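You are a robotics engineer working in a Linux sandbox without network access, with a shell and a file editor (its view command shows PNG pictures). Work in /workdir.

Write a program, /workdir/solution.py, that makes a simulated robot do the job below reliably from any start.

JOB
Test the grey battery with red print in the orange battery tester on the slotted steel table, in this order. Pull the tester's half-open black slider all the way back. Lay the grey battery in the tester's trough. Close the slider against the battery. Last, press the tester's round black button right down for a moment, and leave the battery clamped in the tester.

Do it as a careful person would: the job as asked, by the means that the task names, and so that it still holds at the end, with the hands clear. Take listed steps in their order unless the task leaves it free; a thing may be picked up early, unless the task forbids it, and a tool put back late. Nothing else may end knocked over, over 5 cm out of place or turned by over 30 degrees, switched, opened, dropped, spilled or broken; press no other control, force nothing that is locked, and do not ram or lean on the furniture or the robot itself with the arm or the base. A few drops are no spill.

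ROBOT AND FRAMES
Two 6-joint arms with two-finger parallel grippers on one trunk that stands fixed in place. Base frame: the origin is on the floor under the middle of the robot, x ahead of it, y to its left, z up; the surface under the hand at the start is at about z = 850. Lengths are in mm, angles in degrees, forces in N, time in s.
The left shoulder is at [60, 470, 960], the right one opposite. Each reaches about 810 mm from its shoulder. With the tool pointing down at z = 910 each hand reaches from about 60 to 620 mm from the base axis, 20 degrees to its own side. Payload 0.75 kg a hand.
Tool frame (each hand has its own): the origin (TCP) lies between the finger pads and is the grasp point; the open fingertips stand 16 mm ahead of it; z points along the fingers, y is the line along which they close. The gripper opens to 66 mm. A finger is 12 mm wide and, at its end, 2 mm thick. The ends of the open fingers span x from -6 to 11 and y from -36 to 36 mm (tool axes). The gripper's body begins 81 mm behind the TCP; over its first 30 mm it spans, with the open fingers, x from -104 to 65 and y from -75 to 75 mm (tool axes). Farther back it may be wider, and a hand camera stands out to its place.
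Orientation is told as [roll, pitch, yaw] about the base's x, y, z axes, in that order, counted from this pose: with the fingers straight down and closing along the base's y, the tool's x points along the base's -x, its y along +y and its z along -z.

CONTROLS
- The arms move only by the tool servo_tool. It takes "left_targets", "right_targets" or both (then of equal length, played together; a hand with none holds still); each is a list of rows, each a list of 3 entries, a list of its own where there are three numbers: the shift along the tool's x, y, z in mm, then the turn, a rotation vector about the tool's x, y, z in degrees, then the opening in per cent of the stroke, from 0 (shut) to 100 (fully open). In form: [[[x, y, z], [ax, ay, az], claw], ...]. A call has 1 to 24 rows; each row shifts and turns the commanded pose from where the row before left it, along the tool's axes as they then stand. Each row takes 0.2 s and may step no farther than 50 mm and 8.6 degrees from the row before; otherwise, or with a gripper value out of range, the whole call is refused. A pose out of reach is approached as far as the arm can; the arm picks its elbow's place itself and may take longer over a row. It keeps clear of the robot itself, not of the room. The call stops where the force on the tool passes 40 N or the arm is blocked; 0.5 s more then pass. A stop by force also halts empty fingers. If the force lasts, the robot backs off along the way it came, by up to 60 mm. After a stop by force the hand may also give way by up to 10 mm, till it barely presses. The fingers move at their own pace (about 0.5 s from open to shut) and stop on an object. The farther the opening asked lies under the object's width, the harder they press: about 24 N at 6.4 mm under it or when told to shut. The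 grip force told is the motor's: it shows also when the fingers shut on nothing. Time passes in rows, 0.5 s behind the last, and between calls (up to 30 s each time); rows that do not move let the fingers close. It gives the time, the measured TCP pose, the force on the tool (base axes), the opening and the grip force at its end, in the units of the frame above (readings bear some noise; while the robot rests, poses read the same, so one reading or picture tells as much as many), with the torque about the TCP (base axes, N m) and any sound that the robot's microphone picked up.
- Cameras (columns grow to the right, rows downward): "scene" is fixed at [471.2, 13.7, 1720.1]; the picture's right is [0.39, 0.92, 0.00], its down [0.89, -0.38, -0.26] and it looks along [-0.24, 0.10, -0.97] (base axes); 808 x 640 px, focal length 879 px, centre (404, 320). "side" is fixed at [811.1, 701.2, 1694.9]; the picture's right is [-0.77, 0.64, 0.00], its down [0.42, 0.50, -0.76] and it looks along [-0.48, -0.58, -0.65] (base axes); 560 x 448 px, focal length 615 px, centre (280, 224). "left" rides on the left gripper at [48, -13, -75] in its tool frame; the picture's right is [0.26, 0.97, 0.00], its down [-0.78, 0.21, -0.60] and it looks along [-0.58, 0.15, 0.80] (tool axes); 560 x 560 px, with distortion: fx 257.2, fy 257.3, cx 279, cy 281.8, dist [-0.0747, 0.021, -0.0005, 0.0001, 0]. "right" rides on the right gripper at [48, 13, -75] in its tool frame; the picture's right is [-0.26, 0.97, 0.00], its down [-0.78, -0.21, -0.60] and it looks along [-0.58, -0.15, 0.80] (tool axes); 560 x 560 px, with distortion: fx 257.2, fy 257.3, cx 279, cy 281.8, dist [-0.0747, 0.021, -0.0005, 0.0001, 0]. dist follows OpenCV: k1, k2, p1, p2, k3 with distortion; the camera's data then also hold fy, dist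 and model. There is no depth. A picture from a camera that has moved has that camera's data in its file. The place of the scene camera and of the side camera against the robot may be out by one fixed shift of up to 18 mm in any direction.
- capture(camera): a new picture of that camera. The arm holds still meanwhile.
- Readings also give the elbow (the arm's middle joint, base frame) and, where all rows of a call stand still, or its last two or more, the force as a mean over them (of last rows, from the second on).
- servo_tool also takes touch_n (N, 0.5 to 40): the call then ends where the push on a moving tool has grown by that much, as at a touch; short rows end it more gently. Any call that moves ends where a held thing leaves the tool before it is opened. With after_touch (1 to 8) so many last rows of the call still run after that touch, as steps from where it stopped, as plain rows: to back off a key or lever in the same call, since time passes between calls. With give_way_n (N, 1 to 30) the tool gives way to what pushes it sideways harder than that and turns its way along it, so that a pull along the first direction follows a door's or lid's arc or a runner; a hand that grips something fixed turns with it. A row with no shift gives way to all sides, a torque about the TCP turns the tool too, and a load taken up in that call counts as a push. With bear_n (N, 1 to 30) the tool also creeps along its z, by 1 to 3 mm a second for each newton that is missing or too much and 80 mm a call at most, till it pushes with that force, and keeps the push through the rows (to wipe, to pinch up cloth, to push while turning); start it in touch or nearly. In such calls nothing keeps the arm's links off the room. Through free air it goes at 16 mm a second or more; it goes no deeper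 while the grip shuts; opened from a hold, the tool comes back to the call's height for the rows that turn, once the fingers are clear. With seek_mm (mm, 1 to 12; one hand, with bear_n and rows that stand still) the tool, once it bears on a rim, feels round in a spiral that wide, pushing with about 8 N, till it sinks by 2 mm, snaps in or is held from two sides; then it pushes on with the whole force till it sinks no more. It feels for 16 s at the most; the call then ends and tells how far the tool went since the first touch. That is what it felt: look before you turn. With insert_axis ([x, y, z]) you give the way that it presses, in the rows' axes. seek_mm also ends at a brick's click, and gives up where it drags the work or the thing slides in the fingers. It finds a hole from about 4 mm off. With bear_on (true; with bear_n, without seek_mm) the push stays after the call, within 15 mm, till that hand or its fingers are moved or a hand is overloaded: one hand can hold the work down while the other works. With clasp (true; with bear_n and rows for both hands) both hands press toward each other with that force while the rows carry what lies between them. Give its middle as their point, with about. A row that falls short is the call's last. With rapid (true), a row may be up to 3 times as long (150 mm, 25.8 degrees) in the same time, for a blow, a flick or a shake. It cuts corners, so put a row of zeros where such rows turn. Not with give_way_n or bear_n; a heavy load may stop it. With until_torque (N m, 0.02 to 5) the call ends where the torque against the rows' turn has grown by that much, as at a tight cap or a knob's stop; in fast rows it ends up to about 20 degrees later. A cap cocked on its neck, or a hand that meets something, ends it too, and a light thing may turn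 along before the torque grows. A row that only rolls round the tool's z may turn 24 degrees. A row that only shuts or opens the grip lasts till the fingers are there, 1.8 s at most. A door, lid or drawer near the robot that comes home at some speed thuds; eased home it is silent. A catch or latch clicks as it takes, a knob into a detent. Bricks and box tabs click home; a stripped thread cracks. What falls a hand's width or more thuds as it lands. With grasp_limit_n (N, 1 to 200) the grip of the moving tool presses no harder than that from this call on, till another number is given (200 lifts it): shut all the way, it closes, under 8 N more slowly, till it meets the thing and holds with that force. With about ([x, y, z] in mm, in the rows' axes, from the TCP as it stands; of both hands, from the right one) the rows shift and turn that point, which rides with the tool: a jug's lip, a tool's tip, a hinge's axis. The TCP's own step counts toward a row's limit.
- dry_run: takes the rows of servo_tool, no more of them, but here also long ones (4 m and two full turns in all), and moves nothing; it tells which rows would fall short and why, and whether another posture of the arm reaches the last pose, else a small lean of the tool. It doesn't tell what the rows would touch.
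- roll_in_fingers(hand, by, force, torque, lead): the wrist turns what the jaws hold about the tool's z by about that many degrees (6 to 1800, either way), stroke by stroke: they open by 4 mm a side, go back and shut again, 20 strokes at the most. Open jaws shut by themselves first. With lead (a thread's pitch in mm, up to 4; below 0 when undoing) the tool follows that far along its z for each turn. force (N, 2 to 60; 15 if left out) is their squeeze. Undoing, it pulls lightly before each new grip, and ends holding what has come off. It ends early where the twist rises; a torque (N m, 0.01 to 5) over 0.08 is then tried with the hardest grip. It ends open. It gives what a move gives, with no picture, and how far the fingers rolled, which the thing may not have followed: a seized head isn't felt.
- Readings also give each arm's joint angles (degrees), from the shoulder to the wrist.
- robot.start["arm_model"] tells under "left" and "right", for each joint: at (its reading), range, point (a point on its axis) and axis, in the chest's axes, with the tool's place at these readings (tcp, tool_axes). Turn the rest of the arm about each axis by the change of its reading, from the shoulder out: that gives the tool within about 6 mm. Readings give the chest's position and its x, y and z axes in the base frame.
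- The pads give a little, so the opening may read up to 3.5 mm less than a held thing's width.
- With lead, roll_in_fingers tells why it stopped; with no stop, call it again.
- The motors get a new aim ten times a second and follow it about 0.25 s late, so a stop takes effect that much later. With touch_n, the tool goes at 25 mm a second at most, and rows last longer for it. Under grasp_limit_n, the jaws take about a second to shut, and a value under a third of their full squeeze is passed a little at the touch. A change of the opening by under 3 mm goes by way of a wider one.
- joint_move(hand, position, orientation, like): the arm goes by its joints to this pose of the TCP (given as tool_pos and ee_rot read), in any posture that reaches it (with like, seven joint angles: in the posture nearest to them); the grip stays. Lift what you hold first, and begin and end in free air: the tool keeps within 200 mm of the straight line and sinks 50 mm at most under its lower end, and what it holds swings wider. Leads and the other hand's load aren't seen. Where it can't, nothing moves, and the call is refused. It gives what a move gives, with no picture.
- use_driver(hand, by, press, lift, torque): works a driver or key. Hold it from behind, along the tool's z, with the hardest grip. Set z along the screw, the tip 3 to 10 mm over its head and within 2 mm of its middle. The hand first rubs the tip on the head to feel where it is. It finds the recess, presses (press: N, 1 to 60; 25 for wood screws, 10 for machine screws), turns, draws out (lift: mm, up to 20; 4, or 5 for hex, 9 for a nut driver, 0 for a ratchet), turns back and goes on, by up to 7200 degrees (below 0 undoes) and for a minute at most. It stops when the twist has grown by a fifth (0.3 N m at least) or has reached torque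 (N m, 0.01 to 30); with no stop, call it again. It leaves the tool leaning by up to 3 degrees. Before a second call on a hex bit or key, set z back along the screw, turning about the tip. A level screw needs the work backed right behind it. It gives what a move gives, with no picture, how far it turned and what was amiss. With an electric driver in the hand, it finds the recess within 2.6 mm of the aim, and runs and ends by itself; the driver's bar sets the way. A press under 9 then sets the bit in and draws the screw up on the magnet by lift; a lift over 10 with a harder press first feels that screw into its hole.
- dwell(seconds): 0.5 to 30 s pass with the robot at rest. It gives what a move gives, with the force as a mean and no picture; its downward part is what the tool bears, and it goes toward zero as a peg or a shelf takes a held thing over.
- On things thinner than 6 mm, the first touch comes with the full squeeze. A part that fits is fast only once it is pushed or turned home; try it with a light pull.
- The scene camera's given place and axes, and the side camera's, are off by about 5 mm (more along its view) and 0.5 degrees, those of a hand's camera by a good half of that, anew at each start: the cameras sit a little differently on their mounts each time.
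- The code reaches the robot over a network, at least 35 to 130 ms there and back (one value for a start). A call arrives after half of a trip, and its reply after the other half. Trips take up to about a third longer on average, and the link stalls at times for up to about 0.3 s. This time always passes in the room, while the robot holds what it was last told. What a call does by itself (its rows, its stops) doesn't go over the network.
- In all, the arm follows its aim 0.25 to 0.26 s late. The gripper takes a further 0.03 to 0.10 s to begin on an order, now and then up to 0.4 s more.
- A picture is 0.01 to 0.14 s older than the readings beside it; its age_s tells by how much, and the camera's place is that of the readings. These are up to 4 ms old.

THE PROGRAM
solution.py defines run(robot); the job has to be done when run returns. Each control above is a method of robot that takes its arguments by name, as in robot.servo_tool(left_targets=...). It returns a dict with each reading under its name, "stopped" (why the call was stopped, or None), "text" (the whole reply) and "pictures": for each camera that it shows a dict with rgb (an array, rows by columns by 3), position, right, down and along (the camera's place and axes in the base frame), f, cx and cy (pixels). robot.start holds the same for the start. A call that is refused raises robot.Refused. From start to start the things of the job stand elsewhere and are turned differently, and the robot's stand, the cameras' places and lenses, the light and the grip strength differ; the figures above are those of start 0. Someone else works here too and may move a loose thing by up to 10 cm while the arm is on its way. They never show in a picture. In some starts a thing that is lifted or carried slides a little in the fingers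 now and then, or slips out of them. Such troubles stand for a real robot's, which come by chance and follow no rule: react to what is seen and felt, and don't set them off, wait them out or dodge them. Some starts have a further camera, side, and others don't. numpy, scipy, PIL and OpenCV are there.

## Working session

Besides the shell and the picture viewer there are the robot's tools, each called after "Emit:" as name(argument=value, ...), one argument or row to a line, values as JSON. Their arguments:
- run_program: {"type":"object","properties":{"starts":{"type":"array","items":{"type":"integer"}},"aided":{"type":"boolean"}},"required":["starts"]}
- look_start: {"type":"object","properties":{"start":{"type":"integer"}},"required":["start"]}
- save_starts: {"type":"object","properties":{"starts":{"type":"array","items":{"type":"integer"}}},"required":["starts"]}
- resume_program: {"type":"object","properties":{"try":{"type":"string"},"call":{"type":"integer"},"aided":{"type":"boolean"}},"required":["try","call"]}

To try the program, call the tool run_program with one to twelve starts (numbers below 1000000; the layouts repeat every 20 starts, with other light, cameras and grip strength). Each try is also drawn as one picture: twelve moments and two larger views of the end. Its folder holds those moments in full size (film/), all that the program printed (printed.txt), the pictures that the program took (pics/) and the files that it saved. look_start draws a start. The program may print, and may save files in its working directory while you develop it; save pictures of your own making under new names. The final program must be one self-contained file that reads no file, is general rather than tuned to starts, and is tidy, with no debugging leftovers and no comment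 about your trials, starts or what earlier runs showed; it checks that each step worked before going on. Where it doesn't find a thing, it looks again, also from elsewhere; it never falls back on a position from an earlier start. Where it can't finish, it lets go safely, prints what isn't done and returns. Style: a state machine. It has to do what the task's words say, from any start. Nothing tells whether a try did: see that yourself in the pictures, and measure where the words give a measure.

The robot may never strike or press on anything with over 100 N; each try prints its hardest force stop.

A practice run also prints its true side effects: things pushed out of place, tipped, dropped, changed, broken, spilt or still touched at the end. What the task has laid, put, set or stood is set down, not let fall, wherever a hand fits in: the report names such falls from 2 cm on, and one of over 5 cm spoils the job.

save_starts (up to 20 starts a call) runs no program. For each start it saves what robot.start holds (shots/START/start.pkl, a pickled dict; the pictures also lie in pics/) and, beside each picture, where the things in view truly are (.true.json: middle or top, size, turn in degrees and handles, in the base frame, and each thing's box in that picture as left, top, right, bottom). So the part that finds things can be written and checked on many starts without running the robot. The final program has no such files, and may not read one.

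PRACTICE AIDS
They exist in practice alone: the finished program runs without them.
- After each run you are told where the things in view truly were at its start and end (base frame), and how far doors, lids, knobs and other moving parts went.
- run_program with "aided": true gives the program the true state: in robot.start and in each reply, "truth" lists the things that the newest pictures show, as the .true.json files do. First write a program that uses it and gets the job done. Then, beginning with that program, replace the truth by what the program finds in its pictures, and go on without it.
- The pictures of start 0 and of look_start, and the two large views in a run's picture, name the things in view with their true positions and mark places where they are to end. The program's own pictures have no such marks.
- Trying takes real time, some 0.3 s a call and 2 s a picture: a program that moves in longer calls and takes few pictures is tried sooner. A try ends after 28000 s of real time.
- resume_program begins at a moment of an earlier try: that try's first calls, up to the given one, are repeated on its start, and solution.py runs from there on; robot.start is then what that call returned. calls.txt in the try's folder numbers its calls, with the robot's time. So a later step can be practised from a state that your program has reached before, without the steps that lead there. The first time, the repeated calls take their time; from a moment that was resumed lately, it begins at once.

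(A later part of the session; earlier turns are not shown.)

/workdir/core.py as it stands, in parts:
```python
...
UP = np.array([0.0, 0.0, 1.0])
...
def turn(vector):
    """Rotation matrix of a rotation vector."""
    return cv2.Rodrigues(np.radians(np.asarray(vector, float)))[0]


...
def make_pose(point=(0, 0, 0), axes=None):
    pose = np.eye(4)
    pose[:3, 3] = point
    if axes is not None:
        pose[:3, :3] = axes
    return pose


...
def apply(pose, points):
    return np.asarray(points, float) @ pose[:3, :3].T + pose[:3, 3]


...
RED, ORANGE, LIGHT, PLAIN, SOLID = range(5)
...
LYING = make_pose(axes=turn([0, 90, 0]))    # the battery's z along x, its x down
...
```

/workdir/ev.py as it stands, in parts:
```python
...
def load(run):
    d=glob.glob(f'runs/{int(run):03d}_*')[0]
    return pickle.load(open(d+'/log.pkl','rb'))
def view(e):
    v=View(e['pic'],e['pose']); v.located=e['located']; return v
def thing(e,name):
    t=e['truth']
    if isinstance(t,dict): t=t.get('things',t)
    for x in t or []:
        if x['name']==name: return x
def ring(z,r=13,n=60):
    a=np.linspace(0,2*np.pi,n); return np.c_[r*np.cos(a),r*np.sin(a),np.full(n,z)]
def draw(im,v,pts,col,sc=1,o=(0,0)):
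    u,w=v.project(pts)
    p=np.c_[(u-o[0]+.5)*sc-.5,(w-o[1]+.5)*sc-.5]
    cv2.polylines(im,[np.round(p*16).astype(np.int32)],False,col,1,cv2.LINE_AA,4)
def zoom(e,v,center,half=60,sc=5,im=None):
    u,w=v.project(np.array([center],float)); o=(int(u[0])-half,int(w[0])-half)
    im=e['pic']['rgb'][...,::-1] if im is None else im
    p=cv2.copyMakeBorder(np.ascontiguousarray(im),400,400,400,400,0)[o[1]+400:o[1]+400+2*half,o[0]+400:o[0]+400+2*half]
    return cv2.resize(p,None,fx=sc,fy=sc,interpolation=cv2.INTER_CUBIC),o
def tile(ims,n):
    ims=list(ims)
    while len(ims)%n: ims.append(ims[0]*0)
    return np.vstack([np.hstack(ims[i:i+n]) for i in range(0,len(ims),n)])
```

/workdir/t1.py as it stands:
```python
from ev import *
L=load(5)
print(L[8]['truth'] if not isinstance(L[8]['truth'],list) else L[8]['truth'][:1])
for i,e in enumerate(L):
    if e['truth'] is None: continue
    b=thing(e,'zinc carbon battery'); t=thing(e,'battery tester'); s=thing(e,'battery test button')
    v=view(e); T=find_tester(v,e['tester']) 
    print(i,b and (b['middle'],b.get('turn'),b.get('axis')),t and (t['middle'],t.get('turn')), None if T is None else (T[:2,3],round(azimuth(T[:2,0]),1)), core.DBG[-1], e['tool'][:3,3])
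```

```bash
cd /workdir && sed -i "s/\['middle'\]/.get('centre')/g; s/get('turn')/get('yaw')/g; s/^print(L\[8\].*/print(thing(L[8],'zinc carbon battery'),thing(L[8],'battery tester'))/" t1.py && python3 t1.py
```

```text
{'name': 'zinc carbon battery', 'centre': [465.0, 98.0, 875.0], 'size': [26.0, 26.0, 50.0], 'yaw': -136.0, 'tilt': 0, 'foot_top_z': [850.0, 900.0]} {'name': 'battery tester', 'centre': [428.0, -133.0, 874.0], 'size': [120.0, 85.0, 48.0], 'yaw': -89.0, 'tilt': 0, 'foot_top_z': [850.0, 898.0]}
2 ([438.0, 19.0, 875.0], -147.0, None) ([430.0, -130.0, 874.0], -90.0) (array([ 438.31, -128.37]), np.float64(-1.0)) (np.float64(0.96), np.float64(0.74)) [ 423.25 -190.93  965.24]
3 ([438.0, 19.0, 875.0], -147.0, None) ([430.0, -130.0, 874.0], -90.0) (array([ 438.15, -128.45]), np.float64(-0.9)) (np.float64(0.86), np.float64(0.64)) [ 450.15 -160.77  930.2 ]
4 ([438.0, 19.0, 875.0], -147.0, None) ([430.0, -130.0, 874.0], -90.0) (array([ 438.01, -128.41]), np.float64(-0.8)) (np.float64(0.8), np.float64(0.63)) [ 450.48 -160.57  906.9 ]
5 ([438.0, 19.0, 875.0], -147.0, None) ([429.0, -133.0, 874.0], -89.0) (array([ 436.31, -131.15]), np.float64(-0.4)) (np.float64(0.75), np.float64(0.69)) [ 448.92 -180.49  905.64]
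6 ([438.0, 19.0, 875.0], -147.0, None) ([428.0, -133.0, 874.0], -89.0) (array([ 436.59, -131.44]), np.float64(-0.4)) (np.float64(0.93), np.float64(0.69)) [ 443.94 -190.61  973.77]
7 ([438.0, 19.0, 875.0], -147.0, None) ([428.0, -133.0, 874.0], -89.0) None (np.float64(0.25), np.float64(0.08)) [407.69   8.63 968.35]
8 ([465.0, 98.0, 875.0], -136.0, None) ([428.0, -133.0, 874.0], -89.0) None (np.float64(0.22), np.float64(0.04)) [415.93  12.29 944.17]
9 ([465.0, 98.0, 875.0], -136.0, None) ([428.0, -133.0, 874.0], -89.0) None (np.float64(0.0), np.float64(0.0)) [472.44  91.85 881.93]
10 ([465.0, 98.0, 875.0], -136.0, None) ([428.0, -133.0, 874.0], -89.0) None (np.float64(0.0), np.float64(0.0)) [471.64  95.22 882.46]
11 ([465.0, 98.0, 875.0], -136.0, None) ([428.0, -133.0, 874.0], -89.0) None (np.float64(0.0), np.float64(0.0)) [469.45  96.82 882.94]
12 ([465.0, 98.0, 875.0], -137.0, None) ([428.0, -133.0, 874.0], -89.0) None (np.float64(0.0), np.float64(0.0)) [469.37  96.37 883.88]
13 ([465.0, 97.0, 892.0], -137.0, None) ([428.0, -133.0, 874.0], -89.0) None (np.float64(0.0), np.float64(0.0)) [469.26  95.75 900.11]
14 ([433.0, -194.0, 964.0], 161.0, None) ([428.0, -133.0, 874.0], -89.0) (array([ 436.47, -131.55]), np.float64(-0.6)) (np.float64(0.69), np.float64(0.58)) [ 440.34 -199.08  972.76]
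15 ([439.0, -123.0, 939.0], -180.0, None) ([428.0, -133.0, 874.0], -89.0) None (np.float64(0.36), np.float64(0.26)) [ 447.64 -130.53  946.25]
16 ([442.0, -122.0, 899.0], -179.0, None) ([428.0, -133.0, 874.0], -89.0) None (np.float64(0.37), np.float64(0.31)) [ 450.28 -128.94  906.51]
17 ([440.0, -123.0, 895.0], -179.0, None) ([428.0, -133.0, 874.0], -89.0) None (np.float64(0.36), np.float64(0.32)) [ 447.93 -130.31  902.67]
18 ([443.0, -122.0, 885.0], -178.0, None) ([428.0, -133.0, 874.0], -89.0) None (np.float64(0.37), np.float64(0.32)) [ 451.16 -129.03  892.91]
19 ([434.0, -122.0, 885.0], -179.0, None) ([424.0, -133.0, 874.0], -88.0) (array([ 431.78, -131.66]), np.float64(1.0)) (np.float64(0.86), np.float64(0.68)) [ 440.96 -193.65  973.97]
20 ([434.0, -122.0, 885.0], -179.0, None) ([424.0, -133.0, 874.0], -88.0) (array([ 431.61, -131.66]), np.float64(1.0)) (np.float64(0.78), np.float64(0.69)) [ 446.54 -179.05  932.93]
21 ([434.0, -122.0, 885.0], -179.0, None) ([424.0, -133.0, 874.0], -88.0) (array([ 431.52, -131.58]), np.float64(1.1)) (np.float64(0.75), np.float64(0.71)) [ 445.37 -179.27  908.01]
22 ([435.0, -111.0, 885.0], -178.0, None) ([424.0, -131.0, 874.0], -88.0) None (np.float64(0.49), np.float64(0.52)) [ 444.98 -147.97  905.82]
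23 ([435.0, -111.0, 885.0], -178.0, None) ([424.0, -131.0, 874.0], -88.0) (array([ 431.88, -129.06]), np.float64(0.8)) (np.float64(0.88), np.float64(0.69)) [ 437.9  -193.19  972.78]
24 ([435.0, -111.0, 885.0], -178.0, None) ([424.0, -131.0, 874.0], -88.0) (array([ 431.88, -129.13]), np.float64(1.0)) (np.float64(0.78), np.float64(0.65)) [ 406.18 -171.57  929.93]
25 ([435.0, -111.0, 885.0], -178.0, None) ([424.0, -131.0, 874.0], -88.0) (array([ 431.85, -129.03]), np.float64(1.0)) (np.float64(0.57), np.float64(0.51)) [ 406.78 -172.81  897.95]
26 ([435.0, -111.0, 885.0], -178.0, None) ([424.0, -131.0, 874.0], -88.0) (array([ 431.82, -129.02]), np.float64(1.0)) (np.float64(0.56), np.float64(0.49)) [ 407.43 -172.79  894.26]
27 ([435.0, -111.0, 885.0], -178.0, None) ([424.0, -131.0, 874.0], -88.0) (array([ 431.8 , -129.03]), np.float64(0.9)) (np.float64(0.55), np.float64(0.49)) [ 407.47 -172.48  891.95]
28 ([435.0, -111.0, 885.0], -178.0, None) ([424.0, -131.0, 874.0], -88.0) (array([ 431.77, -129.01]), np.float64(1.0)) (np.float64(0.55), np.float64(0.49)) [ 407.48 -172.36  891.13]
29 ([435.0, -111.0, 885.0], -178.0, None) ([424.0, -131.0, 874.0], -88.0) (array([ 431.77, -128.96]), np.float64(0.9)) (np.float64(0.55), np.float64(0.49)) [ 407.49 -172.3   890.86]
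30 ([435.0, -111.0, 885.0], -178.0, None) ([424.0, -131.0, 874.0], -88.0) (array([ 431.84, -128.92]), np.float64(1.0)) (np.float64(0.55), np.float64(0.49)) [ 407.61 -172.18  890.84]
31 ([435.0, -111.0, 885.0], -178.0, None) ([424.0, -131.0, 874.0], -88.0) (array([ 431.95, -129.04]), np.float64(0.7)) (np.float64(0.88), np.float64(0.72)) [ 438.61 -191.03  968.99]
```

```bash
cd /workdir && cat > t2.py <<'E'
from ev import *
L=load(5); ims=[]
off=np.array([7.9,1.7,0])
for i in (7,11,17,19,21,23):
    e=L[i]; v=view(e); b=thing(e,'zinc carbon battery'); c=np.array(b['centre'])+off
    if i<14: P=make_pose(c)
    else: P=make_pose(c,turn(UP*(b['yaw']+90))@LYING[:3,:3])
    half=45 if i in(7,19,23) else 90; sc=450/(2*half)
    im,o=zoom(e,v,c,half,sc)
    for z,col in((-25,(255,0,0)),(15,(0,255,0)),(23,(0,255,255)),(25,(255,0,255))):
        draw(im,v,apply(P,ring(z)),col,sc,o)
    ims.append(im)
cv2.imwrite('v/o.png',tile(ims,3))
ims=[]
for i in (11,14,17,19,21,23):
    e=L[i]; v=view(e); b=thing(e,'zinc carbon battery'); c=np.array(b['centre'])+off
    m=(np.dstack([v.maps[PLAIN],v.maps[ORANGE],v.maps[RED]])*255).astype(np.uint8)
    ims.append(zoom(e,v,c,90,2.5,m)[0])
cv2.imwrite('v/o2.png',tile(ims,3))
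E
python3 t2.py
```

```text
(no output)
```

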